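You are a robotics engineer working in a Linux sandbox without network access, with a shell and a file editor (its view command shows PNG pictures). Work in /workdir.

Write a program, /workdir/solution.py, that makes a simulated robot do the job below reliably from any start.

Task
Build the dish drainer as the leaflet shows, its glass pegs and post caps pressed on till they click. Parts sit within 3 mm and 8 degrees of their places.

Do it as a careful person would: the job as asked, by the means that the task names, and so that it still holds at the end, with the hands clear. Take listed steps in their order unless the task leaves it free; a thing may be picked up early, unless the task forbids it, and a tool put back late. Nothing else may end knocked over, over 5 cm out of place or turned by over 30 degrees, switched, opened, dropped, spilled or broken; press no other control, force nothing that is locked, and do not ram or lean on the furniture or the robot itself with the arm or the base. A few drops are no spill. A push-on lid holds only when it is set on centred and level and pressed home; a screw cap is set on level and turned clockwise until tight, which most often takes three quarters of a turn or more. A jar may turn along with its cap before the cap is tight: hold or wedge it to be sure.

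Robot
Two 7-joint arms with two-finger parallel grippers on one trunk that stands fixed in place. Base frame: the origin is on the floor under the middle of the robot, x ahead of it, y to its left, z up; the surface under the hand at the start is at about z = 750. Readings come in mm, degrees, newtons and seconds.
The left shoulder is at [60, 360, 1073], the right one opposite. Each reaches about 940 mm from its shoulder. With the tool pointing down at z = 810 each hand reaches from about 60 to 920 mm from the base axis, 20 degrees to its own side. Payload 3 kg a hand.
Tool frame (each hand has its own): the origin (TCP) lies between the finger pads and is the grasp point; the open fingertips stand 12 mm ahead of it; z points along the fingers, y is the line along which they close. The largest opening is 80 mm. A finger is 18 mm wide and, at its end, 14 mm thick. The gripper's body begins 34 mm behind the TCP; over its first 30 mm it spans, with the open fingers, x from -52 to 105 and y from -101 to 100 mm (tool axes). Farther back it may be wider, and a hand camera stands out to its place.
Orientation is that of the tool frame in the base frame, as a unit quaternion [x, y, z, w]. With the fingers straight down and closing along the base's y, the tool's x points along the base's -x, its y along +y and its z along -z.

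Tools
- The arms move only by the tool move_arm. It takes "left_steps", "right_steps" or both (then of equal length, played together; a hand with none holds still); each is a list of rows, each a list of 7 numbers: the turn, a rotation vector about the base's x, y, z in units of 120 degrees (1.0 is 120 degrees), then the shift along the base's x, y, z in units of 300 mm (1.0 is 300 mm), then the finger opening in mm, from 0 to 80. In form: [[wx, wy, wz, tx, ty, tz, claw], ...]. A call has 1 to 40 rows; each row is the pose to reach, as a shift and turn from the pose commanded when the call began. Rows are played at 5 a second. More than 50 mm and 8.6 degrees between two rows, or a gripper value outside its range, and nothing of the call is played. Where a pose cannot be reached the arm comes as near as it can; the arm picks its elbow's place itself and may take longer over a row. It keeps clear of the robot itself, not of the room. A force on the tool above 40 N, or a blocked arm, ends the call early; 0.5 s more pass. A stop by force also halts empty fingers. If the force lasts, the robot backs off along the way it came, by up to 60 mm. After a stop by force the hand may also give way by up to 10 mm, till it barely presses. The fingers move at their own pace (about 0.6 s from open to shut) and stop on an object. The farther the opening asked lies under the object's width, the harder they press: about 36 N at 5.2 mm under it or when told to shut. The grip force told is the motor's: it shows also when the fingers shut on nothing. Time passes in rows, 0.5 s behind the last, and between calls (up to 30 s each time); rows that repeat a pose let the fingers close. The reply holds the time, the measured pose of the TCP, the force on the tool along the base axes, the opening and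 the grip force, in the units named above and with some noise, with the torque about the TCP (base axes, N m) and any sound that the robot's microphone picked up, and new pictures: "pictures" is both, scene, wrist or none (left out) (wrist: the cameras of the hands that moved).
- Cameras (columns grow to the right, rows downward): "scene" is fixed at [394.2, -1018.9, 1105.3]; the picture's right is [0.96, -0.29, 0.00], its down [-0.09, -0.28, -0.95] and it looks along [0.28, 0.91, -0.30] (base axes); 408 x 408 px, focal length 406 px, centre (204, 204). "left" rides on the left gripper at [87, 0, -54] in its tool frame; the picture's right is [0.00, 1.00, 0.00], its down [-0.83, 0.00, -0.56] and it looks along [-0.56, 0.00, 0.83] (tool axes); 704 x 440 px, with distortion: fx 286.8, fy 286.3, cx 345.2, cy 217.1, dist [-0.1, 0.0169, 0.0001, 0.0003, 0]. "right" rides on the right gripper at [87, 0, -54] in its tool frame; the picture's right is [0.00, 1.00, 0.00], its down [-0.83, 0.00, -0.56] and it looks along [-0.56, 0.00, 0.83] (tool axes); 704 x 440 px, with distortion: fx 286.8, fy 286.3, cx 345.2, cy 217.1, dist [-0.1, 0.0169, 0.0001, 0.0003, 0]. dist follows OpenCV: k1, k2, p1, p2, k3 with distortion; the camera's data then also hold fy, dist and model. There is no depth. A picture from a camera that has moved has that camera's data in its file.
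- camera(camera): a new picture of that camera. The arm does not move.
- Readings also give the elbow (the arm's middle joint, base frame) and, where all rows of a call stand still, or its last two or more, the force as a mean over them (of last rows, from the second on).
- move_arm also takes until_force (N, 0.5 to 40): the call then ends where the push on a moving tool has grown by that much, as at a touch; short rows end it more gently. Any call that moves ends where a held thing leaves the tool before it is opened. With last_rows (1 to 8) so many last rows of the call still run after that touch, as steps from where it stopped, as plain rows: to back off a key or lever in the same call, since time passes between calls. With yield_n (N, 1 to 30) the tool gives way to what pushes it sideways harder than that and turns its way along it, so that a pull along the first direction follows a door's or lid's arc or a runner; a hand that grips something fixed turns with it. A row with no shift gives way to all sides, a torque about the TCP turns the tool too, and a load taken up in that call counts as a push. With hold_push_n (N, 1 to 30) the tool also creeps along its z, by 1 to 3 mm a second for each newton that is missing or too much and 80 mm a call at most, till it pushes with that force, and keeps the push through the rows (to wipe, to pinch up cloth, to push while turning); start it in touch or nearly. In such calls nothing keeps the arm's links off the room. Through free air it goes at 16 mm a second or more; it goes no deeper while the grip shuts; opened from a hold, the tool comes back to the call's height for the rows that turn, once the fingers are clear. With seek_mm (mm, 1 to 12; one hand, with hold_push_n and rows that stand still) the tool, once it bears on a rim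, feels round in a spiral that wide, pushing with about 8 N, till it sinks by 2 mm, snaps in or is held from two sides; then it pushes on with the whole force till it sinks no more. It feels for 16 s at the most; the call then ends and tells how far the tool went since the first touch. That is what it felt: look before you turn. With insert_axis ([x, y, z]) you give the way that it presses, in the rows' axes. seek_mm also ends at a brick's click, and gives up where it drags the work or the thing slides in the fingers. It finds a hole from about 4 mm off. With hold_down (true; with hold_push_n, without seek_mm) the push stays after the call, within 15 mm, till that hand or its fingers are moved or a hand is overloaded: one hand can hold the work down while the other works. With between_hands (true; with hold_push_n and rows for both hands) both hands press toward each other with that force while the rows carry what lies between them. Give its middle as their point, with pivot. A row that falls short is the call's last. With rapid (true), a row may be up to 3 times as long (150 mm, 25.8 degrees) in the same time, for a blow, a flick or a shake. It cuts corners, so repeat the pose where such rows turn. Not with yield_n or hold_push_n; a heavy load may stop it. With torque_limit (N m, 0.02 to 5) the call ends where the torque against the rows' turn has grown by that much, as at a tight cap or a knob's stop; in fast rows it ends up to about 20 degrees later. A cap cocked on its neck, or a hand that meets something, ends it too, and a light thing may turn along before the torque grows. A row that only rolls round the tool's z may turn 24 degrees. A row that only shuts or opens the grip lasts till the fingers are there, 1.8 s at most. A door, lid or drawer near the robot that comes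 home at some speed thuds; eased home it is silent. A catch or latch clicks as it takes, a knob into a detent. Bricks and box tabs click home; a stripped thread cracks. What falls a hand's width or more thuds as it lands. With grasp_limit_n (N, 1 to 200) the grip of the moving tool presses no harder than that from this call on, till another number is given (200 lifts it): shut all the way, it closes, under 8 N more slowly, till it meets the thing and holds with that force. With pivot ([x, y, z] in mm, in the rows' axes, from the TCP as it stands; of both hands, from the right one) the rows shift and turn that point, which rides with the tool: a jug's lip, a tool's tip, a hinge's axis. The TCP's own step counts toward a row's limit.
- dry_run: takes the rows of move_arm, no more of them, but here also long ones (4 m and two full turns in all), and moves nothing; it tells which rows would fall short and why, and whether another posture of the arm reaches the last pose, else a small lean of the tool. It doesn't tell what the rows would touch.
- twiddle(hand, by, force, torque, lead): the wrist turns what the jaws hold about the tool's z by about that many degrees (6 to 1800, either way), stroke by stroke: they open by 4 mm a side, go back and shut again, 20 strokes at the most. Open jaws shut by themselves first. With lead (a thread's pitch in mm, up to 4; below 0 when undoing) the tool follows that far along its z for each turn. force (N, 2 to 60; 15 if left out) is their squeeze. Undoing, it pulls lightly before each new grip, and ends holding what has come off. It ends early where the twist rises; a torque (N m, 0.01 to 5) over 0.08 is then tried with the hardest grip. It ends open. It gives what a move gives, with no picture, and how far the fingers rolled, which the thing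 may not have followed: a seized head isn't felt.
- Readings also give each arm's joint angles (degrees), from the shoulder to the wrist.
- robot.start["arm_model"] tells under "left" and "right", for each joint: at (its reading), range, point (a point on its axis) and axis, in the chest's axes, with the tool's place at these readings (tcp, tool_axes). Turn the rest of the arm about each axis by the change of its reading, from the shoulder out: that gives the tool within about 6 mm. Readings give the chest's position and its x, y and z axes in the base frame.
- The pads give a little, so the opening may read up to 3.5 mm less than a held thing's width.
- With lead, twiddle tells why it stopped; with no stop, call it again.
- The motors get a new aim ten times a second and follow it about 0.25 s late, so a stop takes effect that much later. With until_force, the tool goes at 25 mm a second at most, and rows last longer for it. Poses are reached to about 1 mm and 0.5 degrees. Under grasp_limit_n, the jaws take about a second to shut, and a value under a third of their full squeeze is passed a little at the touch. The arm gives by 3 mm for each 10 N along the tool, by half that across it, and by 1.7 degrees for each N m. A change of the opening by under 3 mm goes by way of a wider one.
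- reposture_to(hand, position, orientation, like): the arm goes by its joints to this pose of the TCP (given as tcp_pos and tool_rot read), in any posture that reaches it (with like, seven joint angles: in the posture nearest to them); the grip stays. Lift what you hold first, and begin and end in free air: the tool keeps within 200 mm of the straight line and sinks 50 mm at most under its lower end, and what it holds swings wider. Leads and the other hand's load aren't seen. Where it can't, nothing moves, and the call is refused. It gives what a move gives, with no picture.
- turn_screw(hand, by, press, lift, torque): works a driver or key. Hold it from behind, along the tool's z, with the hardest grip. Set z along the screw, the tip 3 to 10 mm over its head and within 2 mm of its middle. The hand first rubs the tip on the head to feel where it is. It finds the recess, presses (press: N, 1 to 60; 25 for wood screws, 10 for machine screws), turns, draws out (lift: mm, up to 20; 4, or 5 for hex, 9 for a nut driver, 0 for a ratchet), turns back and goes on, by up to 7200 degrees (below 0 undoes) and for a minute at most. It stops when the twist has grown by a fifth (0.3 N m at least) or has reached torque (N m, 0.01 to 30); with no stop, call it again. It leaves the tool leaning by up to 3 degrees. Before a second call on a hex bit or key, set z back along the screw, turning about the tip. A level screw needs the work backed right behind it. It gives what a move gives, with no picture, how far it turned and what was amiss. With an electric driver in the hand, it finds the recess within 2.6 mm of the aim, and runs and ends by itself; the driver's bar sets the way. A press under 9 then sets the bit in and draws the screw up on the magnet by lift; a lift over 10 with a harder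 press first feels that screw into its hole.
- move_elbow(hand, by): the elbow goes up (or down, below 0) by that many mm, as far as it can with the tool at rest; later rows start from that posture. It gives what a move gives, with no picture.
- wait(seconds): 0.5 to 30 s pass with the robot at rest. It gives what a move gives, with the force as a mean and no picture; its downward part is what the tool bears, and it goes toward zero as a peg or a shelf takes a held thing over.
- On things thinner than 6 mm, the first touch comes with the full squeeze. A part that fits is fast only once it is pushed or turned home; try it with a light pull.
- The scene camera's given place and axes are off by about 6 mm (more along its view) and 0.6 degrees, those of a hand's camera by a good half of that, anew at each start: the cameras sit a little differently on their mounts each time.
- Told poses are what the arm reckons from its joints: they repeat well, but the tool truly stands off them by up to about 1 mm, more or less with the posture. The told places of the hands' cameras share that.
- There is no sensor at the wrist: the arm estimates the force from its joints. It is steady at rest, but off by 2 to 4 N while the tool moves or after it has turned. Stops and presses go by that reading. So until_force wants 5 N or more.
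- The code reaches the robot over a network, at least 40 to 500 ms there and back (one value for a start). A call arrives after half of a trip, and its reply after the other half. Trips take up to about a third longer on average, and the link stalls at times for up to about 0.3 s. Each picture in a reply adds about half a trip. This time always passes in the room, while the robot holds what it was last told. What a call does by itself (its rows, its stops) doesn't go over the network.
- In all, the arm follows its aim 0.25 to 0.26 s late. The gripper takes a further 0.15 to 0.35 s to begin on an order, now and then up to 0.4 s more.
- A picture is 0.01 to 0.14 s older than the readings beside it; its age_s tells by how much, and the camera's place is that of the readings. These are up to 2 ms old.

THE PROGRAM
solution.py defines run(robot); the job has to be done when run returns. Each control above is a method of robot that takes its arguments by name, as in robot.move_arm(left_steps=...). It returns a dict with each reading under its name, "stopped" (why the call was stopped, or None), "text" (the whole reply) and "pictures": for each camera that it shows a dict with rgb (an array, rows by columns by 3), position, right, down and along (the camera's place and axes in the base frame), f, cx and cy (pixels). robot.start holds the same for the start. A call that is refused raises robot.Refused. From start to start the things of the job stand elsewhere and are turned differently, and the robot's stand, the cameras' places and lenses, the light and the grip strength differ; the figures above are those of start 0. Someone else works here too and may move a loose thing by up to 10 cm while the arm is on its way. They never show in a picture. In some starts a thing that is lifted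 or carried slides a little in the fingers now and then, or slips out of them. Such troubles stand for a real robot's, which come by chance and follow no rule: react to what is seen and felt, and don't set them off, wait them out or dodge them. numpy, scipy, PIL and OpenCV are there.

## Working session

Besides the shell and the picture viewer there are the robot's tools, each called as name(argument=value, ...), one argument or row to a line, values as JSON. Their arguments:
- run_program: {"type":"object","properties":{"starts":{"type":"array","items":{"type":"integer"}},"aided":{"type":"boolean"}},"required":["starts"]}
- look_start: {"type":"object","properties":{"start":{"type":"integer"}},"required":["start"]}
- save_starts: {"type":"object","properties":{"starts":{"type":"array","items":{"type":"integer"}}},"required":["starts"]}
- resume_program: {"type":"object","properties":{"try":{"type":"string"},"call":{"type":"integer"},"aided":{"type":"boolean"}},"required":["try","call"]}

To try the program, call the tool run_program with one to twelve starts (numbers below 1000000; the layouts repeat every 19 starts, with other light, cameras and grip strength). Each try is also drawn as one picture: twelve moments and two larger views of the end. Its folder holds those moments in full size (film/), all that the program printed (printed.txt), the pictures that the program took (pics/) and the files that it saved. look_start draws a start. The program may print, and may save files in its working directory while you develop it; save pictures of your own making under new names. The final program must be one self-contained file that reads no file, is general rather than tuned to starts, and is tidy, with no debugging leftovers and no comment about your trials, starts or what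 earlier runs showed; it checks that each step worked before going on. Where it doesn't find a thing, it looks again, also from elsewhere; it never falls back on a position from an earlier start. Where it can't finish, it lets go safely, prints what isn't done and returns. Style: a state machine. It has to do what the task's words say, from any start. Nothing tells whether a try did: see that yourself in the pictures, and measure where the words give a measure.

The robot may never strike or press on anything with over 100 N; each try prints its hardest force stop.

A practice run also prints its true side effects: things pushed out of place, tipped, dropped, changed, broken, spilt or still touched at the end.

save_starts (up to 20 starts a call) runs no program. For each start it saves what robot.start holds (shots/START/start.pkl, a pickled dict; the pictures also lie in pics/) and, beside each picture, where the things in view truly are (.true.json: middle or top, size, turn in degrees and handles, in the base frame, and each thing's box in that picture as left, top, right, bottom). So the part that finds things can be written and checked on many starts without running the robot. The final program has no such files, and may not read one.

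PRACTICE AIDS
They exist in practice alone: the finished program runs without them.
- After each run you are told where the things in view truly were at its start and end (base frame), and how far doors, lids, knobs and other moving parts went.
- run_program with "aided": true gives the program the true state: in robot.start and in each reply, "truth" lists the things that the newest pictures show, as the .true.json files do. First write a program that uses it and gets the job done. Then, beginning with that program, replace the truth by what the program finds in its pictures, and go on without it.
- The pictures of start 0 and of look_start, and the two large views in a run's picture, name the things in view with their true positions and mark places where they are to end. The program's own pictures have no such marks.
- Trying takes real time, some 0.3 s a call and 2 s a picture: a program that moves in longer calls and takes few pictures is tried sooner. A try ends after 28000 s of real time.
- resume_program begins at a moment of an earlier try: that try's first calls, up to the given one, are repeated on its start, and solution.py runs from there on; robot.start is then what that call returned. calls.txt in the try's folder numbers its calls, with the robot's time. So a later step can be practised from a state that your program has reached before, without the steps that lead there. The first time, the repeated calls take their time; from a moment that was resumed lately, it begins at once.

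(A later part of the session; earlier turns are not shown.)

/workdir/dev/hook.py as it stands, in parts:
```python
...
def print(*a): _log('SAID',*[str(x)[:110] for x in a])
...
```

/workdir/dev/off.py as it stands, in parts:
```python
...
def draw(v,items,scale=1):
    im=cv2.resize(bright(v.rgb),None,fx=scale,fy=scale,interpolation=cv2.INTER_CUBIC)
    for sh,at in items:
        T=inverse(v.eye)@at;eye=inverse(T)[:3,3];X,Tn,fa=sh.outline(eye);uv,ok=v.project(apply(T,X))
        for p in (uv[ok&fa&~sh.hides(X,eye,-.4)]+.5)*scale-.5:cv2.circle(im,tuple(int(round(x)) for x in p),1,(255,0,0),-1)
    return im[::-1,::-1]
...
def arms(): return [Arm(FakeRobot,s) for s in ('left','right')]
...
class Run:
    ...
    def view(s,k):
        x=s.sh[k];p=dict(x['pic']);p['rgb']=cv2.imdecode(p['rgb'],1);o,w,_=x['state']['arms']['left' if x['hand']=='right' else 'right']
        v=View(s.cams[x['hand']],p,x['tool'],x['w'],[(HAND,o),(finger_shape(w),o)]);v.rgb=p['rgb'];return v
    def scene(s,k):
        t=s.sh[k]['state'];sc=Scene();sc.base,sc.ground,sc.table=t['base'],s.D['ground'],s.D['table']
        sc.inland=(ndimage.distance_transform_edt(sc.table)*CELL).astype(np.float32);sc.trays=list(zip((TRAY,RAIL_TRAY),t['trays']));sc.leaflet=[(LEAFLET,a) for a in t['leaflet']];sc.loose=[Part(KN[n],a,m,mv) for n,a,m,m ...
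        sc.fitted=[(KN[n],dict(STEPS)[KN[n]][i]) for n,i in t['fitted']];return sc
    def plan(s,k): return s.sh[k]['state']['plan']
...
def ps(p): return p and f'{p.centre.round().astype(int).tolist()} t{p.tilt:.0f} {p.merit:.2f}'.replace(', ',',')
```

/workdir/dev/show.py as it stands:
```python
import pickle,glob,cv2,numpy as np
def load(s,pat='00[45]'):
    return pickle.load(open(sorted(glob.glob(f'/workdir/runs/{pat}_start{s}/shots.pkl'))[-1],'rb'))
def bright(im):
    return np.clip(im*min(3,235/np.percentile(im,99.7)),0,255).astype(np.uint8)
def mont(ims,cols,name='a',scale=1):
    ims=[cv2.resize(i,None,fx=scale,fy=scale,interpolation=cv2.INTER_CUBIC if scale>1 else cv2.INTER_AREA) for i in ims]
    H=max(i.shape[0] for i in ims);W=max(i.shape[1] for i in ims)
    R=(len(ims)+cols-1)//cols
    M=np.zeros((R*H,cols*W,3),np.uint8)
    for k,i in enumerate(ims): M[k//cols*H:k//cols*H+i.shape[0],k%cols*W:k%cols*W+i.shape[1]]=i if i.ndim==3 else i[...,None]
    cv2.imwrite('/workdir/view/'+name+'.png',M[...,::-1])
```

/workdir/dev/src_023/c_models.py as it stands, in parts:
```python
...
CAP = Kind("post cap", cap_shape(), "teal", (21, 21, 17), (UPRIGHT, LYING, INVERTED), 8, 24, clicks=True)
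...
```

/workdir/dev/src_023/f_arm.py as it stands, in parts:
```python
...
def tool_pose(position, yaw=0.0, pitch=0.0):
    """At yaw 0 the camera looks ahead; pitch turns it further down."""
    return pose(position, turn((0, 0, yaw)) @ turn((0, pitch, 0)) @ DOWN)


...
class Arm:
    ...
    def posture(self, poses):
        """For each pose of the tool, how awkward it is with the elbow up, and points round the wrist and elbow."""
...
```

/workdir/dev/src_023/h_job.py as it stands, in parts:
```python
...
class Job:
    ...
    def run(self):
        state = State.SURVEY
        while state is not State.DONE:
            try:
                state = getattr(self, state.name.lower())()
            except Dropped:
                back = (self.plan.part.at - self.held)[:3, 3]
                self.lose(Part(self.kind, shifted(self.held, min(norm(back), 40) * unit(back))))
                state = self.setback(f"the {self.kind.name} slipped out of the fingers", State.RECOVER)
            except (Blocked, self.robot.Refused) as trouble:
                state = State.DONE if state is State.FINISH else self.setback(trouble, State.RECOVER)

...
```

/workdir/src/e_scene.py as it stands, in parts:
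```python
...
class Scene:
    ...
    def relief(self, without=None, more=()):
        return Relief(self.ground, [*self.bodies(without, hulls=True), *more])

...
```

run_program(
  starts=[152,153,163,164,166,167,169,170],
)

```text
start 152: the program ran to its end; ended at 1055 s after 610 calls; force stops 0; side effects: none; picture: runs/023_start152/film.png
truly, at the start (base frame, mm): drainer base middle [669.0, -49.0, 766.0], turned 179.0 degrees; plate hoop middle [527.0, 197.0, 795.0], turned 0.0 degrees; plate hoop middle [572.0, 197.0, 795.0], turned 0.0 degrees; plate hoop middle [617.0, 197.0, 795.0], turned 0.0 degrees; plate hoop middle [662.0, 197.0, 795.0], turned 0.0 degrees; plate hoop middle [707.0, 197.0, 795.0], turned 0.0 degrees; cutlery cup middle [797.0, 248.0, 802.0], turned -2.0 degrees; corner post middle [525.0, 303.0, 817.0], turned 90.0 degrees; corner post middle [577.0, 303.0, 817.0], turned 90.0 degrees; corner post middle [629.0, 303.0, 817.0], turned 90.0 degrees; corner post middle [681.0, 303.0, 817.0], turned 90.0 degrees; long rail middle [654.0, -223.0, 761.0], turned 164.0 degrees; short rail middle [585.0, -381.0, 772.0], turned -91.0 degrees; long rail middle [646.0, -323.0, 772.0], turned -1.0 degrees; short rail middle [569.0, -520.0, 756.0], turned 122.0 degrees; glass peg middle [733.0, 303.0, 798.0], turned 90.0 degrees
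truly, at the end (base frame, mm): drainer base middle [669.0, -49.0, 766.0], turned 179.0 degrees; plate hoop middle [631.0, -49.0, 797.0], turned -1.0 degrees; plate hoop middle [697.0, -48.0, 797.0], turned 0.0 degrees; plate hoop middle [763.0, -49.0, 797.0], turned 0.0 degrees; plate hoop middle [664.0, -49.0, 797.0], turned -1.0 degrees; plate hoop middle [730.0, -50.0, 797.0], turned 0.0 degrees; cutlery cup middle [580.0, -74.0, 804.0], turned 44.0 degrees; corner post middle [800.0, -126.0, 819.0], turned 0.0 degrees; corner post middle [536.0, -123.0, 819.0], turned 121.0 degrees; corner post middle [537.0, 28.0, 819.0], turned 45.0 degrees; corner post middle [802.0, 27.0, 819.0], turned -180.0 degrees; long rail middle [669.0, -124.0, 851.0], turned 180.0 degrees; short rail middle [537.0, -47.0, 863.0], turned 0.0 degrees; long rail middle [669.0, 27.0, 851.0], turned -1.0 degrees; short rail middle [800.0, -49.0, 863.0], turned 179.0 degrees; glass peg middle [564.0, -8.0, 800.0], turned 120.0 degrees
rss 637 cpu 91 pics 136 fitted 20 setbacks 1

start 153: the program ran to its end; ended at 1313 s after 661 calls; force stops 0; side effects: none; picture: runs/023_start153/film.png
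truly, at the start (base frame, mm): drainer base middle [633.0, 56.0, 766.0], turned -165.0 degrees; plate hoop middle [477.0, 297.0, 795.0], turned 0.0 degrees; plate hoop middle [522.0, 297.0, 795.0], turned 0.0 degrees; plate hoop middle [567.0, 297.0, 795.0], turned 0.0 degrees; plate hoop middle [612.0, 297.0, 795.0], turned 0.0 degrees; plate hoop middle [657.0, 297.0, 795.0], turned 0.0 degrees; cutlery cup middle [798.0, 345.0, 794.0], turned -76.0 degrees; corner post middle [475.0, 403.0, 817.0], turned 90.0 degrees; corner post middle [527.0, 403.0, 817.0], turned 90.0 degrees; corner post middle [579.0, 403.0, 817.0], turned 90.0 degrees; corner post middle [631.0, 403.0, 817.0], turned 90.0 degrees; long rail middle [424.0, -162.0, 756.0], turned 91.0 degrees; short rail middle [540.0, -275.0, 772.0], turned -91.0 degrees; long rail middle [601.0, -218.0, 772.0], turned -1.0 degrees; short rail middle [488.0, -377.0, 756.0], turned 80.0 degrees; glass peg middle [683.0, 403.0, 798.0], turned 90.0 degrees
truly, at the end (base frame, mm): drainer base middle [633.0, 57.0, 766.0], turned -165.0 degrees; plate hoop middle [596.0, 47.0, 797.0], turned -166.0 degrees; plate hoop middle [628.0, 56.0, 797.0], turned -165.0 degrees; plate hoop middle [660.0, 63.0, 797.0], turned -165.0 degrees; plate hoop middle [723.0, 81.0, 797.0], turned -165.0 degrees; plate hoop middle [692.0, 72.0, 797.0], turned -165.0 degrees; cutlery cup middle [554.0, 10.0, 804.0], turned 123.0 degrees; corner post middle [741.0, 163.0, 819.0], turned 61.0 degrees; corner post middle [524.0, -50.0, 819.0], turned 60.0 degrees; corner post middle [486.0, 97.0, 819.0], turned 60.0 degrees; corner post middle [779.0, 16.0, 819.0], turned 164.0 degrees; long rail middle [614.0, 131.0, 851.0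], turned -166.0 degrees; short rail middle [505.0, 24.0, 863.0], turned 15.0 degrees; long rail middle [652.0, -17.0, 851.0], turned 14.0 degrees; short rail middle [760.0, 90.0, 863.0], turned -165.0 degrees; glass peg middle [553.0, 77.0, 800.0], turned 136.0 degrees
rss 636 cpu 127 pics 150 fitted 20 setbacks 3

start 163: the program ran to its end; ended at 1376 s after 714 calls; force stops 0; side effects: none; picture: runs/023_start163/film.png
truly, at the start (base frame, mm): drainer base middle [683.0, 147.0, 766.0], turned -89.0 degrees; plate hoop middle [535.0, 388.0, 795.0], turned 1.0 degrees; plate hoop middle [580.0, 388.0, 795.0], turned 1.0 degrees; plate hoop middle [625.0, 389.0, 795.0], turned 1.0 degrees; plate hoop middle [670.0, 390.0, 795.0], turned 1.0 degrees; plate hoop middle [715.0, 390.0, 795.0], turned 1.0 degrees; cutlery cup middle [868.0, 360.0, 794.0], turned 19.0 degrees; corner post middle [532.0, 494.0, 817.0], turned 91.0 degrees; corner post middle [584.0, 495.0, 817.0], turned 91.0 degrees; corner post middle [635.0, 495.0, 817.0], turned 91.0 degrees; corner post middle [687.0, 496.0, 817.0], turned 91.0 degrees; long rail middle [655.0, -61.0, 772.0], turned 0.0 degrees; short rail middle [559.0, -313.0, 756.0], turned -76.0 degrees; long rail middle [655.0, -113.0, 772.0], turned 0.0 degrees; short rail middle [561.0, -178.0, 772.0], turned 111.0 degrees; glass peg middle [739.0, 496.0, 798.0], turned 91.0 degrees
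truly, at the end (base frame, mm): drainer base middle [683.0, 147.0, 766.0], turned -89.0 degrees; plate hoop middle [680.0, 241.0, 797.0], turned -88.0 degrees; plate hoop middle [682.0, 208.0, 797.0], turned -89.0 degrees; plate hoop middle [683.0, 175.0, 797.0], turned -89.0 degrees; plate hoop middle [683.0, 142.0, 797.0], turned -89.0 degrees; plate hoop middle [684.0, 109.0, 797.0], turned -88.0 degrees; cutlery cup middle [711.0, 59.0, 804.0], turned 136.0 degrees; corner post middle [761.0, 16.0, 819.0], turned 107.0 degrees; corner post middle [603.0, 278.0, 819.0], turned 61.0 degrees; corner post middle [609.0, 14.0, 819.0], turned 137.0 degrees; corner post middle [755.0, 280.0, 819.0], turned 61.0 degrees; long rail middle [607.0, 145.0, 851.0], turned 91.0 degrees; short rail middle [685.0, 14.0, 863.0], turned -89.0 degrees; long rail middle [759.0, 149.0, 851.0], turned -89.0 degrees; short rail middle [680.0, 280.0, 863.0], turned -89.0 degrees; glass peg middle [645.0, 40.0, 800.0], turned -75.0 degrees
rss 624 cpu 123 pics 153 fitted 20 setbacks 2

start 164: the program ran to its end; ended at 1481 s after 772 calls; force stops 0; side effects: none; picture: runs/023_start164/film.png
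truly, at the start (base frame, mm): drainer base middle [630.0, 147.0, 766.0], turned -90.0 degrees; plate hoop middle [487.0, 413.0, 795.0], turned -6.0 degrees; plate hoop middle [532.0, 408.0, 795.0], turned -6.0 degrees; plate hoop middle [577.0, 403.0, 795.0], turned -6.0 degrees; plate hoop middle [621.0, 398.0, 795.0], turned -6.0 degrees; plate hoop middle [666.0, 393.0, 795.0], turned -6.0 degrees; cutlery cup middle [600.0, 629.0, 776.0], turned -18.0 degrees; corner post middle [497.0, 519.0, 817.0], turned 84.0 degrees; corner post middle [549.0, 513.0, 817.0], turned 84.0 degrees; corner post middle [600.0, 507.0, 817.0], turned 84.0 degrees; corner post middle [652.0, 501.0, 817.0], turned 84.0 degrees; long rail middle [605.0, -61.0, 772.0], turned 0.0 degrees; short rail middle [479.0, -245.0, 764.0], turned 28.0 degrees; long rail middle [628.0, -113.0, 772.0], turned -4.0 degrees; short rail middle [599.0, -308.0, 761.0], turned -159.0 degrees; glass peg middle [704.0, 496.0, 798.0], turned 84.0 degrees
truly, at the end (base frame, mm): drainer base middle [630.0, 147.0, 766.0], turned -90.0 degrees; plate hoop middle [631.0, 241.0, 797.0], turned -90.0 degrees; plate hoop middle [630.0, 208.0, 797.0], turned -90.0 degrees; plate hoop middle [630.0, 175.0, 797.0], turned -90.0 degrees; plate hoop middle [630.0, 142.0, 797.0], turned -90.0 degrees; plate hoop middle [631.0, 109.0, 797.0], turned -90.0 degrees; cutlery cup middle [656.0, 59.0, 804.0], turned 106.0 degrees; corner post middle [706.0, 15.0, 819.0], turned 135.0 degrees; corner post middle [554.0, 279.0, 819.0], turned 61.0 degrees; corner post middle [554.0, 15.0, 819.0], turned 135.0 degrees; corner post middle [706.0, 279.0, 819.0], turned 135.0 degrees; long rail middle [554.0, 146.0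, 851.0], turned -90.0 degrees; short rail middle [630.0, 279.0, 863.0], turned 90.0 degrees; long rail middle [706.0, 147.0, 851.0], turned 90.0 degrees; short rail middle [630.0, 16.0, 863.0], turned 90.0 degrees; glass peg middle [590.0, 41.0, 800.0], turned 135.0 degrees
rss 793 cpu 180 pics 170 fitted 20 setbacks 3

start 166: the program ran to its end; ended at 1359 s after 607 calls; force stops 0; side effects: none; picture: runs/023_start166/film.png
truly, at the start (base frame, mm): drainer base middle [636.0, 5.0, 766.0], turned 90.0 degrees; plate hoop middle [535.0, 238.0, 795.0], turned 0.0 degrees; plate hoop middle [580.0, 238.0, 795.0], turned 0.0 degrees; plate hoop middle [625.0, 238.0, 795.0], turned 0.0 degrees; plate hoop middle [670.0, 238.0, 795.0], turned 0.0 degrees; plate hoop middle [715.0, 238.0, 795.0], turned 0.0 degrees; cutlery cup middle [570.0, 474.0, 794.0], turned -31.0 degrees; corner post middle [533.0, 344.0, 817.0], turned 90.0 degrees; corner post middle [585.0, 344.0, 817.0], turned 90.0 degrees; corner post middle [637.0, 344.0, 817.0], turned 90.0 degrees; corner post middle [689.0, 344.0, 817.0], turned 90.0 degrees; long rail middle [636.0, -200.0, 772.0], turned -2.0 degrees; short rail middle [615.0, -304.0, 772.0], turned -82.0 degrees; long rail middle [634.0, -252.0, 772.0], turned -2.0 degrees; short rail middle [577.0, -458.0, 760.0], turned 22.0 degrees; glass peg middle [741.0, 343.0, 798.0], turned 90.0 degrees
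truly, at the end (base frame, mm): drainer base middle [636.0, 5.0, 766.0], turned 90.0 degrees; plate hoop middle [636.0, -23.0, 797.0], turned 89.0 degrees; plate hoop middle [636.0, 11.0, 797.0], turned 90.0 degrees; plate hoop middle [635.0, -89.0, 797.0], turned 90.0 degrees; plate hoop middle [636.0, -55.0, 797.0], turned 90.0 degrees; plate hoop middle [637.0, 43.0, 797.0], turned -90.0 degrees; cutlery cup middle [610.0, 94.0, 804.0], turned 115.0 degrees; corner post middle [559.0, -126.0, 819.0], turned 30.0 degrees; corner post middle [560.0, 138.0, 819.0], turned 31.0 degrees; corner post middle [712.0, 137.0, 819.0], turned 30.0 degrees; corner post middle [711.0, -127.0, 819.0], turned 165.0 degrees; long rail middle [712.0, 4.0, 851.0], turned 90.0 degrees; short rail middle [635.0, -127.0, 863.0], turned -90.0 degrees; long rail middle [559.0, 6.0, 851.0], turned 90.0 degrees; short rail middle [637.0, 137.0, 863.0], turned 90.0 degrees; glass peg middle [677.0, 111.0, 800.0], turned -44.0 degrees
rss 620 cpu 224 pics 141 fitted 19 setbacks 4

start 167: the program ran to its end; ended at 1665 s after 760 calls; force stops 0; side effects: none; picture: runs/023_start167/film.png
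truly, at the start (base frame, mm): drainer base middle [676.0, -11.0, 766.0], turned -94.0 degrees; plate hoop middle [537.0, 256.0, 795.0], turned -5.0 degrees; plate hoop middle [582.0, 252.0, 795.0], turned -5.0 degrees; plate hoop middle [627.0, 249.0, 795.0], turned -5.0 degrees; plate hoop middle [672.0, 245.0, 795.0], turned -5.0 degrees; plate hoop middle [716.0, 242.0, 795.0], turned -5.0 degrees; cutlery cup middle [787.0, 269.0, 802.0], turned 90.0 degrees; corner post middle [544.0, 362.0, 817.0], turned 85.0 degrees; corner post middle [595.0, 358.0, 817.0], turned 85.0 degrees; corner post middle [647.0, 353.0, 817.0], turned 85.0 degrees; corner post middle [699.0, 349.0, 817.0], turned 85.0 degrees; long rail middle [586.0, -232.0, 772.0], turned 7.0 degrees; short rail middle [665.0, -389.0, 770.0], turned 66.0 degrees; long rail middle [640.0, -288.0, 772.0], turned 0.0 degrees; short rail middle [526.0, -475.0, 766.0], turned -3.0 degrees; glass peg middle [751.0, 345.0, 798.0], turned 85.0 degrees
truly, at the end (base frame, mm): drainer base middle [674.0, -11.0, 766.0], turned -94.0 degrees; plate hoop middle [679.0, 83.0, 797.0], turned 87.0 degrees; plate hoop middle [677.0, 51.0, 797.0], turned 86.0 degrees; plate hoop middle [675.0, 17.0, 797.0], turned 86.0 degrees; plate hoop middle [673.0, -15.0, 797.0], turned -94.0 degrees; plate hoop middle [670.0, -48.0, 797.0], turned -94.0 degrees; cutlery cup middle [693.0, -100.0, 804.0], turned 102.0 degrees; corner post middle [589.0, -137.0, 819.0], turned 53.0 degrees; corner post middle [758.0, 116.0, 819.0], turned -150.0 degrees; corner post middle [606.0, 126.0, 819.0], turned 52.0 degrees; corner post middle [741.0, -147.0, 819.0], turned -172.0 degrees; long rail middle [749.0, -16.0,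 851.0], turned 86.0 degrees; short rail middle [682.0, 122.0, 863.0], turned -94.0 degrees; long rail middle [599.0, -5.0, 851.0], turned 86.0 degrees; short rail middle [665.0, -143.0, 863.0], turned -93.0 degrees; glass peg middle [627.0, -114.0, 800.0], turned 131.0 degrees
rss 620 cpu 202 pics 169 fitted 20 setbacks 2

start 169: the program ran to its end; ended at 1817 s after 801 calls; force stops 0; side effects: none; picture: runs/023_start169/film.png
truly, at the start (base frame, mm): drainer base middle [534.0, -6.0, 766.0], turned 1.0 degrees; plate hoop middle [385.0, 256.0, 795.0], turned 1.0 degrees; plate hoop middle [430.0, 257.0, 795.0], turned 1.0 degrees; plate hoop middle [475.0, 258.0, 795.0], turned 1.0 degrees; plate hoop middle [520.0, 259.0, 795.0], turned 1.0 degrees; plate hoop middle [565.0, 260.0, 795.0], turned 1.0 degrees; cutlery cup middle [671.0, 170.0, 794.0], turned 87.0 degrees; corner post middle [381.0, 362.0, 817.0], turned 91.0 degrees; corner post middle [433.0, 363.0, 817.0], turned 91.0 degrees; corner post middle [485.0, 364.0, 817.0], turned 91.0 degrees; corner post middle [537.0, 365.0, 817.0], turned 91.0 degrees; long rail middle [524.0, -170.0, 756.0], turned -178.0 degrees; short rail middle [435.0, -434.0, 756.0], turned -99.0 degrees; long rail middle [555.0, -261.0, 772.0], turned 0.0 degrees; short rail middle [390.0, -331.0, 772.0], turned 102.0 degrees; glass peg middle [589.0, 367.0, 798.0], turned 91.0 degrees
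truly, at the end (base frame, mm): drainer base middle [536.0, 1.0, 766.0], turned 2.0 degrees; plate hoop middle [442.0, -2.0, 797.0], turned -178.0 degrees; plate hoop middle [475.0, 0.0, 797.0], turned -178.0 degrees; plate hoop middle [508.0, 1.0, 797.0], turned -178.0 degrees; plate hoop middle [541.0, 2.0, 797.0], turned -178.0 degrees; plate hoop middle [574.0, 3.0, 797.0], turned -178.0 degrees; cutlery cup middle [622.0, 31.0, 804.0], turned 35.0 degrees; corner post middle [406.0, -80.0, 819.0], turned 81.0 degrees; corner post middle [670.0, -70.0, 819.0], turned 149.0 degrees; corner post middle [401.0, 72.0, 819.0], turned 14.0 degrees; corner post middle [665.0, 82.0, 819.0], turned 148.0 degrees; long rail middle [533.0, 76.0, 851.0], turned -178.0 degrees; short rail middle [668.0, 6.0, 863.0], turned 2.0 degrees; long rail middle [539.0, -74.0, 851.0], turned 2.0 degrees; short rail middle [404.0, -3.0, 863.0], turned -178.0 degrees; glass peg middle [643.0, -36.0, 800.0], turned -58.0 degrees
rss 624 cpu 255 pics 182 fitted 20 setbacks 3

start 170: the program ran to its end; ended at 1484 s after 744 calls; force stops 1, the hardest at 40 N; side effects: none; picture: runs/023_start170/film.png
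truly, at the start (base frame, mm): drainer base middle [627.0, 143.0, 766.0], turned -90.0 degrees; plate hoop middle [479.0, 382.0, 795.0], turned -1.0 degrees; plate hoop middle [524.0, 381.0, 795.0], turned -1.0 degrees; plate hoop middle [569.0, 381.0, 795.0], turned -1.0 degrees; plate hoop middle [614.0, 380.0, 795.0], turned -1.0 degrees; plate hoop middle [659.0, 380.0, 795.0], turned -1.0 degrees; cutlery cup middle [471.0, 140.0, 794.0], turned 143.0 degrees; corner post middle [478.0, 488.0, 817.0], turned 89.0 degrees; corner post middle [530.0, 487.0, 817.0], turned 89.0 degrees; corner post middle [582.0, 487.0, 817.0], turned 89.0 degrees; corner post middle [634.0, 486.0, 817.0], turned 89.0 degrees; long rail middle [598.0, -57.0, 772.0], turned -4.0 degrees; short rail middle [531.0, -163.0, 772.0], turned -94.0 degrees; long rail middle [595.0, -109.0, 772.0], turned -4.0 degrees; short rail middle [590.0, -314.0, 764.0], turned -170.0 degrees; glass peg middle [686.0, 486.0, 798.0], turned 89.0 degrees
truly, at the end (base frame, mm): drainer base middle [631.0, 143.0, 766.0], turned -90.0 degrees; plate hoop middle [631.0, 237.0, 797.0], turned -90.0 degrees; plate hoop middle [631.0, 203.0, 797.0], turned -90.0 degrees; plate hoop middle [631.0, 171.0, 797.0], turned -90.0 degrees; plate hoop middle [632.0, 138.0, 797.0], turned -90.0 degrees; plate hoop middle [632.0, 105.0, 797.0], turned -90.0 degrees; cutlery cup middle [658.0, 55.0, 804.0], turned 94.0 degrees; corner post middle [555.0, 275.0, 819.0], turned 56.0 degrees; corner post middle [707.0, 275.0, 819.0], turned 135.0 degrees; corner post middle [555.0, 11.0, 819.0], turned 132.0 degrees; corner post middle [707.0, 11.0, 819.0], turned 134.0 degrees; long rail middle [707.0, 143.0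, 851.0], turned -90.0 degrees; short rail middle [631.0, 275.0, 863.0], turned 90.0 degrees; long rail middle [554.0, 143.0, 851.0], turned 90.0 degrees; short rail middle [632.0, 11.0, 863.0], turned 90.0 degrees; glass peg middle [591.0, 70.0, 800.0], turned 1.0 degrees
rss 634 cpu 252 pics 167 fitted 20 setbacks 1
```

```bash
cd /workdir; for s in 152 153 163 164 166 167 169 170; do echo $s snaps $(grep -o "snap" runs/023_start$s/log.txt | wc -l) pops $(grep -o pop runs/023_start$s/log.txt | wc -l) presses $(grep -c ^press_cap runs/023_start$s/log.txt) $(grep -E "^SAID|HAUL|DRAG" runs/023_start$s/log.txt | sed -E 's/SAID (Setback: )?//; s/.*(HAUL|DRAG).*/\1/; s/ out of the fingers//' | cut -c1-45 | tr '\n' ';'); done; grep ^press_cap runs/023_start152/log.txt | cut -c1-200; grep -B6 -A3 "passed its limit" runs/023_start170/log.txt | cut -c1-220
```

```text
152 snaps 6 pops 0 presses 4 INJECTED post cap [538.9 -203.2 902.4];the post cap slipped;
153 snaps 6 pops 0 presses 4 the long rail slipped;INJECTED post cap [570.4 184.8 904.4];the post cap slipped;INJECTED post cap [699.6 -352.4 882.4];the post cap slipped;
163 snaps 6 pops 0 presses 4 a cutlery cup has been moved;INJECTED post cap [863.0 -145.6 900.7];the post cap slipped;
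164 snaps 6 pops 0 presses 4 a post cap has been moved;INJECTED post cap [572.1 389.3 901.5];the post cap slipped;INJECTED post cap [601.1 -94.1 901.7];the post cap slipped;
166 snaps 5 pops 0 presses 3 a post cap is not where it was seen;INJECTED post cap [899.8 -310.3 850.5];the post cap slipped;no post cap is at hand;no post cap is at hand;Not done: 1 x post cap;
167 snaps 6 pops 0 presses 4 INJECTED post cap [780.8 60.7 902.1];the post cap slipped;HAUL;DRAG;a post cap lies otherwise than it seemed;DRAG;HAUL;
169 snaps 6 pops 0 presses 4 the plate hoop stopped 11 mm above its seat;DRAG;INJECTED post cap [588.8 -187.4 901.2];the post cap slipped;HAUL;INJECTED post cap [686.3 -97.5 903.9];the post cap slipped;HAUL;
170 snaps 6 pops 0 presses 4 INJECTED post cap [512.0 107.0 903.8];the post cap slipped;DRAG;HAUL;HAUL;
press_cap #132-132 t1004 0s (0.79 [-0.1 -0.4 -0.5 -0.4 -0.0 0.0] [0.7 -0.1 -1.4] 3) base (0.69) [-0.4 -0.1 -0.2 0.0]
press_cap #133-133 t1014 0s (0.73 [0.5 0.3 -0.4 0.0 -0.2 0.0] [0.2 0.4 -0.2] 2) base (0.75) [-0.4 0.4 -0.8 -0.0]
press_cap #134-134 t1032 0s (0.83 [-0.7 -0.2 -1.3 -0.4 -0.2 0.0] [-0.1 -0.2 0.1] 1) base (0.76) [-0.5 0.8 1.5 -0.0]
press_cap #135-135 t1050 0s (0.80 [-0.3 0.1 -1.3 -0.1 -0.2 0.0] [0.6 0.1 -0.5] 0) base (0.72) [0.9 -1.1 -0.9 -0.1]
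grasp #10-10 t90 0s (0.74)
set_down #11-11 t106 0s (0.93 0.93 [-0.3 -0.1 -0.0] -0.23)
choose  t110 3s  == long rail left 3.91 [597.9 -56.9 771.9] -> [822.5 450.0 750.0] tilt 0 DOWN0 lean 15 15
inspect #12-13 t123 1s (0.83 [-0.1 0.4 -0.5 -0.0 -0.1 0.0])
grasp #14-14 t135 0s (0.70)
set_down #15-15 t150 0s (0.91 0.91 [-0.2 0.5 -0.1] -1.01)
   ! left 151.90 None stopped in row 1 (left hand): the force on the tool passed its limit at 40 N (the readings are from after the stop); the commanded (845.20 536.80 764.30) 30.10
choose  t154 2s  == plate hoop left 1.00 [658.7 380.2 794.5] -> [626.9 105.5 759.9] tilt 0 seat lean 0 0
inspect #16-17 t168 1s (0.80 [0.5 0.2 -0.1 0.0 0.0 -0.0])
grasp #18-18 t181 0s (0.71)
```

View /workdir/runs/023_start170/film.png

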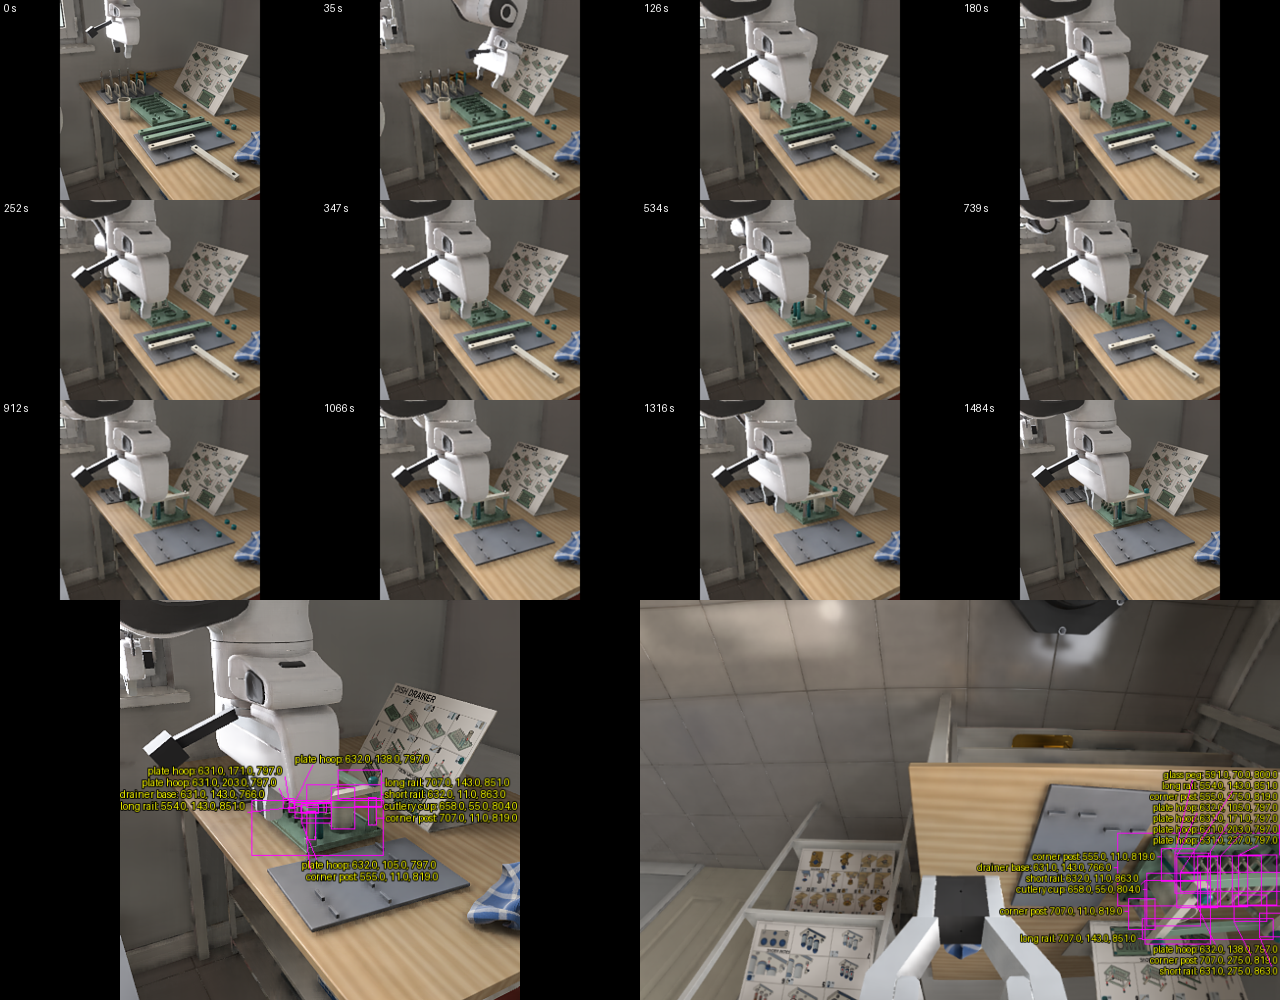

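```bash
cd /workdir; awk '$1>131 && $1<155' runs/023_start170/trace.txt | sed -E 's/ q \([^)]*\)//' | cut -c1-150; python dev/lg.py 023_start166 INJECTED; grep -B3 -A1 "passed its limit" runs/019_start1{42,50}/trace.txt | sed -E 's/ q \([^)]*\)//;s/runs.019_start//;s/.trace.txt//' | cut -c1-160
```

```text
131.10 grasp l 5 [508.1 -51.4 786.1] err [0.0 0.6 0.3] [0.1 -0.0 -0.4] F [2.2 1.1 0.5] w 37.80 {'until_force': 8} 
132.60 grasp l 4 [508.1 -51.4 782.6] err [0.0 0.3 0.3] [0.0 0.1 0.0] F [0.3 -1.8 1.6] w 37.80 {'until_force': 6} 
134.20 grasp l 3 [508.2 -51.2 782.8] err [-0.1 -0.0 -0.0] [0.0 -0.1 0.1] F [0.0 -1.1 1.7] w 21.10  
135.90 grasp l 5 [508.1 -51.2 807.8] err [0.5 0.1 -0.7] [0.0 0.1 0.0] F [-2.6 1.3 -3.7] w 21.10  
143.30 carry l 30 [845.8 537.0 825.4] err [0.2 -0.0 0.2] [0.1 -0.0 -0.0] F [-1.2 1.1 -2.1] w 21.10  
144.40 set_down l 2 [846.0 537.0 825.5] err [-0.1 0.0 0.0] [0.0 0.0 0.0] F [-1.0 1.3 -2.4] w 21.10 {'pictures': 'wrist'} 
145.90 set_down l 2 [845.8 537.1 811.9] err [-0.3 -0.1 -0.5] [-0.1 0.1 0.0] F [-0.5 0.8 -1.9] w 21.10  
147.00 set_down l 2 [845.7 537.1 808.5] err [0.5 -0.1 -0.2] [0.2 0.1 -0.2] F [-1.5 0.3 -1.1] w 21.10  
150.80 set_down l 16 [845.8 537.1 762.9] err [0.8 0.5 3.7] [-0.1 0.1 0.1] F [-0.1 -0.9 1.3] w 21.10 {'until_force': 6} 
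151.90 release l 2 [846.7 537.6 766.6] err [-1.6 -0.8 -2.4] [0.0 -0.0 0.1] F [-0.5 -1.0 -2.3] w 30.10  ((stopped in row 1 (left hand) the force on the
154.10 release l 5 [845.1 536.8 789.2] err [0.0 0.4 0.2] [-0.0 -0.0 -0.0] F [2.4 -0.3 -3.6] w 30.10  
023_start166 
!INJ post cap [899 -310 850]; L#112 ( cap (901 -310 758) 0 .84); cap r4 [900 -310 758] t0 seat 30/30; cap r1 [831 -350 757] t0 seat 0/0; cap r0 [627 -435 758] t0 seat 0/0; !no post cap is at hand; S#130 ( cap (1001 -213 757) 0 .79); !no post cap is at hand; !Not done: 1 x post cap
142-326.30 grasp r 2 [629.2 135.5 805.1] err [0.0 0.0 -0.2] [0.0 0.0 0.0] F [-3.1 -1.5 -2.3] w 34.80 {'pictures': 'wrist'} 
142-328.00 grasp r 5 [629.0 135.6 788.4] err [-0.5 0.2 -0.2] [0.0 -0.1 -0.3] F [0.6 0.4 -0.1] w 34.80 {'until_force': 8} 
142-329.50 grasp r 4 [629.0 135.6 784.9] err [0.4 0.1 1.2] [0.0 -0.1 0.3] F [-1.0 0.3 1.3] w 34.60 {'until_force': 6} 
142:330.60 grasp r 3 [629.4 135.7 786.1] err [0.1 -0.4 -0.0] [-0.2 0.1 0.0] F [0.1 -0.4 0.4] w 25.30  ((stopped in row 1 (right hand) the force on the tool pass
142-331.60 grasp r 2 [629.5 135.3 786.1] err [0.0 0.0 0.0] [0.0 0.0 0.0] F [0.7 -0.3 -0.2] w 35.20  
--
150-966.50 drag l 3 [567.0 120.7 857.7] err [0.0 0.0 0.0] [0.0 0.0 0.0] F [-0.2 -0.2 -0.8] w 0.00  
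150-968.10 drag l 4 [510.9 120.8 799.4] err [-0.0 -0.7 0.2] [0.1 0.3 -0.2] F [-0.7 1.4 0.7] w 0.00  
150-971.70 drag l 15 [510.9 120.8 771.4] err [0.3 -0.1 7.9] [-0.2 -0.0 -0.2] F [0.5 0.7 -2.2] w 0.00 {'until_force': 6} ((stopped in row 15 (left hand) the forc
150:974.10 drag l 14 [537.8 163.8 775.3] err [-14.9 -24.7 4.3] [0.2 0.0 0.3] F [-0.6 0.3 2.9] w 14.00 {'until_force': 20} ((stopped in row 9 (left hand) the for
150-975.60 drag l 4 [522.8 139.1 809.7] err [-0.3 0.4 -1.0] [-0.0 0.0 -0.0] F [0.1 -0.1 -0.5] w 0.00  
```

```bash
cd /workdir; sed -n 2p runs/023_start166/log.txt | grep -o "( cap[^)]*)[^)]*)"; grep -B2 -A3 "not where" runs/023_start166/log.txt | cut -c1-200; for d in runs/01[4-9]_* runs/023*; do grep -B1 -A3 -E "is not where it was seen|has been moved" $d/log.txt | grep -E "^(choose|look_round)" | head -2 | sed -E 's/ base.*//; s/missing.*//; s/ -> .*//; s/look_round #[0-9-]* //; s/choose  //' | tr '\n' ' '; echo ${d#runs/}; done | grep "==" | grep -v -E "corner post|hoop" | cut -c1-170
```

```text
( cap (832 -350 758) 0 0.85)
( cap (783 -132 758) 0 0.81)
( cap (909 -236 758) 0 0.74)
( cap (900 -310 757) 0 0.74)
verify #104-104 t931 0s (0.77 [-0.0 -0.2 -0.2 -0.0 -0.3 0.2]) base (0.53) [-0.1 0.1 0.1 -0.0]
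choose  t931 9s  == post cap right 4.10 [909.0 -235.7 758.1] -> [672.5 -345.0 758.0] tilt 0 DOWN0 lean 45 45
SAID Setback: a post cap is not where it was seen
inspect #105-106 t953 1s (0.42 [0.0 -0.6 -0.6 0.0 0.0 -8.1])
look_round #107-108 t967 3s  ( cap (1001 -214 757) 0 0.80) missing (0 0 0 0 0 0 0)
choose  t967 19s  == post cap right 4.55 [900.5 -310.1 757.3] -> [559.3 -126.8 871.1] tilt 0 seat lean 30 30
t609 7s  (rail (509 118 756) 0 0.91)  t609 0s  == long rail right 0.60 [617.1 -164.0 771.9] 014_start7
t583 5s  ( cup (772 156 794) 0 0.94)  t583 1s  == cutlery cup left 0.31 [771.9 155.6 793.6] 015_start102
t932 9s  (rail (689 -136 764) 0 0.92)  t932 2s  == short rail right 0.49 [688.9 -136.0 763.8] 015_start103
t774 6s  (rail (524 -569 757) 0 0.87)  t774 0s  == short rail right 3.07 [524.1 -569.0 756.7] 016_start114
t442 4s  == cutlery cup left 3.21 [333.5 422.5 777.7] t480 11s   016_start119
t804 7s  (rail (514 -436 757) 0 0.91)  t804 0s  == short rail right 0.41 [513.7 -436.0 756.8] 016_start121
t1650 7s  ( cap (680 -249 767) 0 0.88)  t1650 1s  == post cap right 0.41 [680.0 -249.0 767.3] 017_start130
t512 3s  == cutlery cup right 0 [669.9 35.5 786.6] t548 8s   018_start132
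t1249 7s  ( cap (913 -396 757) 0 0.84)  t1249 2s  == post cap right 5.42 [913.4 -396.1 757.1] 019_start143
t1228 2s  == long rail right 6.54 [596.5 -144.9 755.9] t1264 17s  (rail (596 -145 756) 0 0.82)  019_start150
t156 8s  ( cap (780 14 757) 0 0.75)  t156 6s  == post cap left 1.50 [780.5 13.9 757.2] 019_start151
t121 1s  == long rail right 2.81 [655.5 -60.4 771.8] t148 7s  ( cup (525 86 775) 88 0.91)  023_start163
t1033 0s  == short rail right 0.12 [599.0 -308.6 761.5] t1060 5s  ( cap (841 -253 758) 0 0.79)  023_start164
t931 9s  == post cap right 4.10 [909.0 -235.7 758.1] t967 3s  ( cap (1001 -214 757) 0 0.80)  023_start166
```

```bash
cd /workdir; export OMP_NUM_THREADS=1; awk '$1>931 && $1<960' runs/023_start166/trace.txt | cut -c1-190; cat > dev/t.py <<'E'
from off import *
R=Run('023_start166');p=R.plan(105)
mont([draw(R.view(k),[(CAP.shape,p['at'])],.66) for k in (105,106,108)],3)
sc=R.scene(110);c=sc.loose[-1];a=arms()[1];rel=sc.relief(c);print(ps(c))
for z in (770,780,800):
  for pitch in (-30,-45,-60,-75,-85):
    T=np.array([tool_pose((x,-213,z),9,pitch) for x in range(850,1050,5)]);ok=np.isfinite(a.posture(T)[0]);print((z,pitch,850+5*np.flatnonzero(ok).max() if ok.any() else 0),end=' ')
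E
python dev/t.py | sed 's/np.int64//g'
```

```text
931.80 verify r 2 [634.2 -182.3 952.2] err [0.2 0.1 0.2] [-0.1 -0.1 0.0] F [0.1 -0.8 -0.2] w 30.40 q (20 17 -2 114 1 49 17) {'pictures': 'wrist'} 
949.60 inspect r 36 [830.6 -227.5 821.0] err [-0.5 0.6 -0.3] [0.2 -0.3 -0.1] F [0.5 -3.1 7.6] w 30.40 q (-31 70 44 88 -50 4 -191)  
950.80 inspect r 2 [830.1 -226.9 820.7] err [0.0 -0.2 -0.2] [-0.0 0.1 -0.0] F [0.6 -3.8 7.1] w 30.40 q (-31 70 44 88 -50 4 -191) {'pictures': 'wrist'} 
952.40 inspect r 3 [898.6 -313.9 821.0] err [-0.2 0.6 0.4] [-0.1 0.0 0.1] F [0.2 -2.7 8.1] w 30.40 q (-37 87 62 67 -53 23 -209)  
953.50 inspect r 2 [898.4 -313.4 821.5] err [-0.2 -0.6 -0.1] [-0.1 -0.1 -0.3] F [0.5 -2.1 6.8] w 30.40 q (-37 87 62 68 -54 23 -209) {'pictures': 'wrist'} 
[1001,-214,757] t0 0.80
(770, -30, (910)) (770, -45, (925)) (770, -60, (920)) (770, -75, 0) (770, -85, 0) (780, -30, (915)) (780, -45, (930)) (780, -60, (925)) (780, -75, 0) (780, -85, 0) (800, -30, (920)) (800, -45, (935)) (800, -60, (930)) (800, -75, 0) (800, -85, 0) 
```

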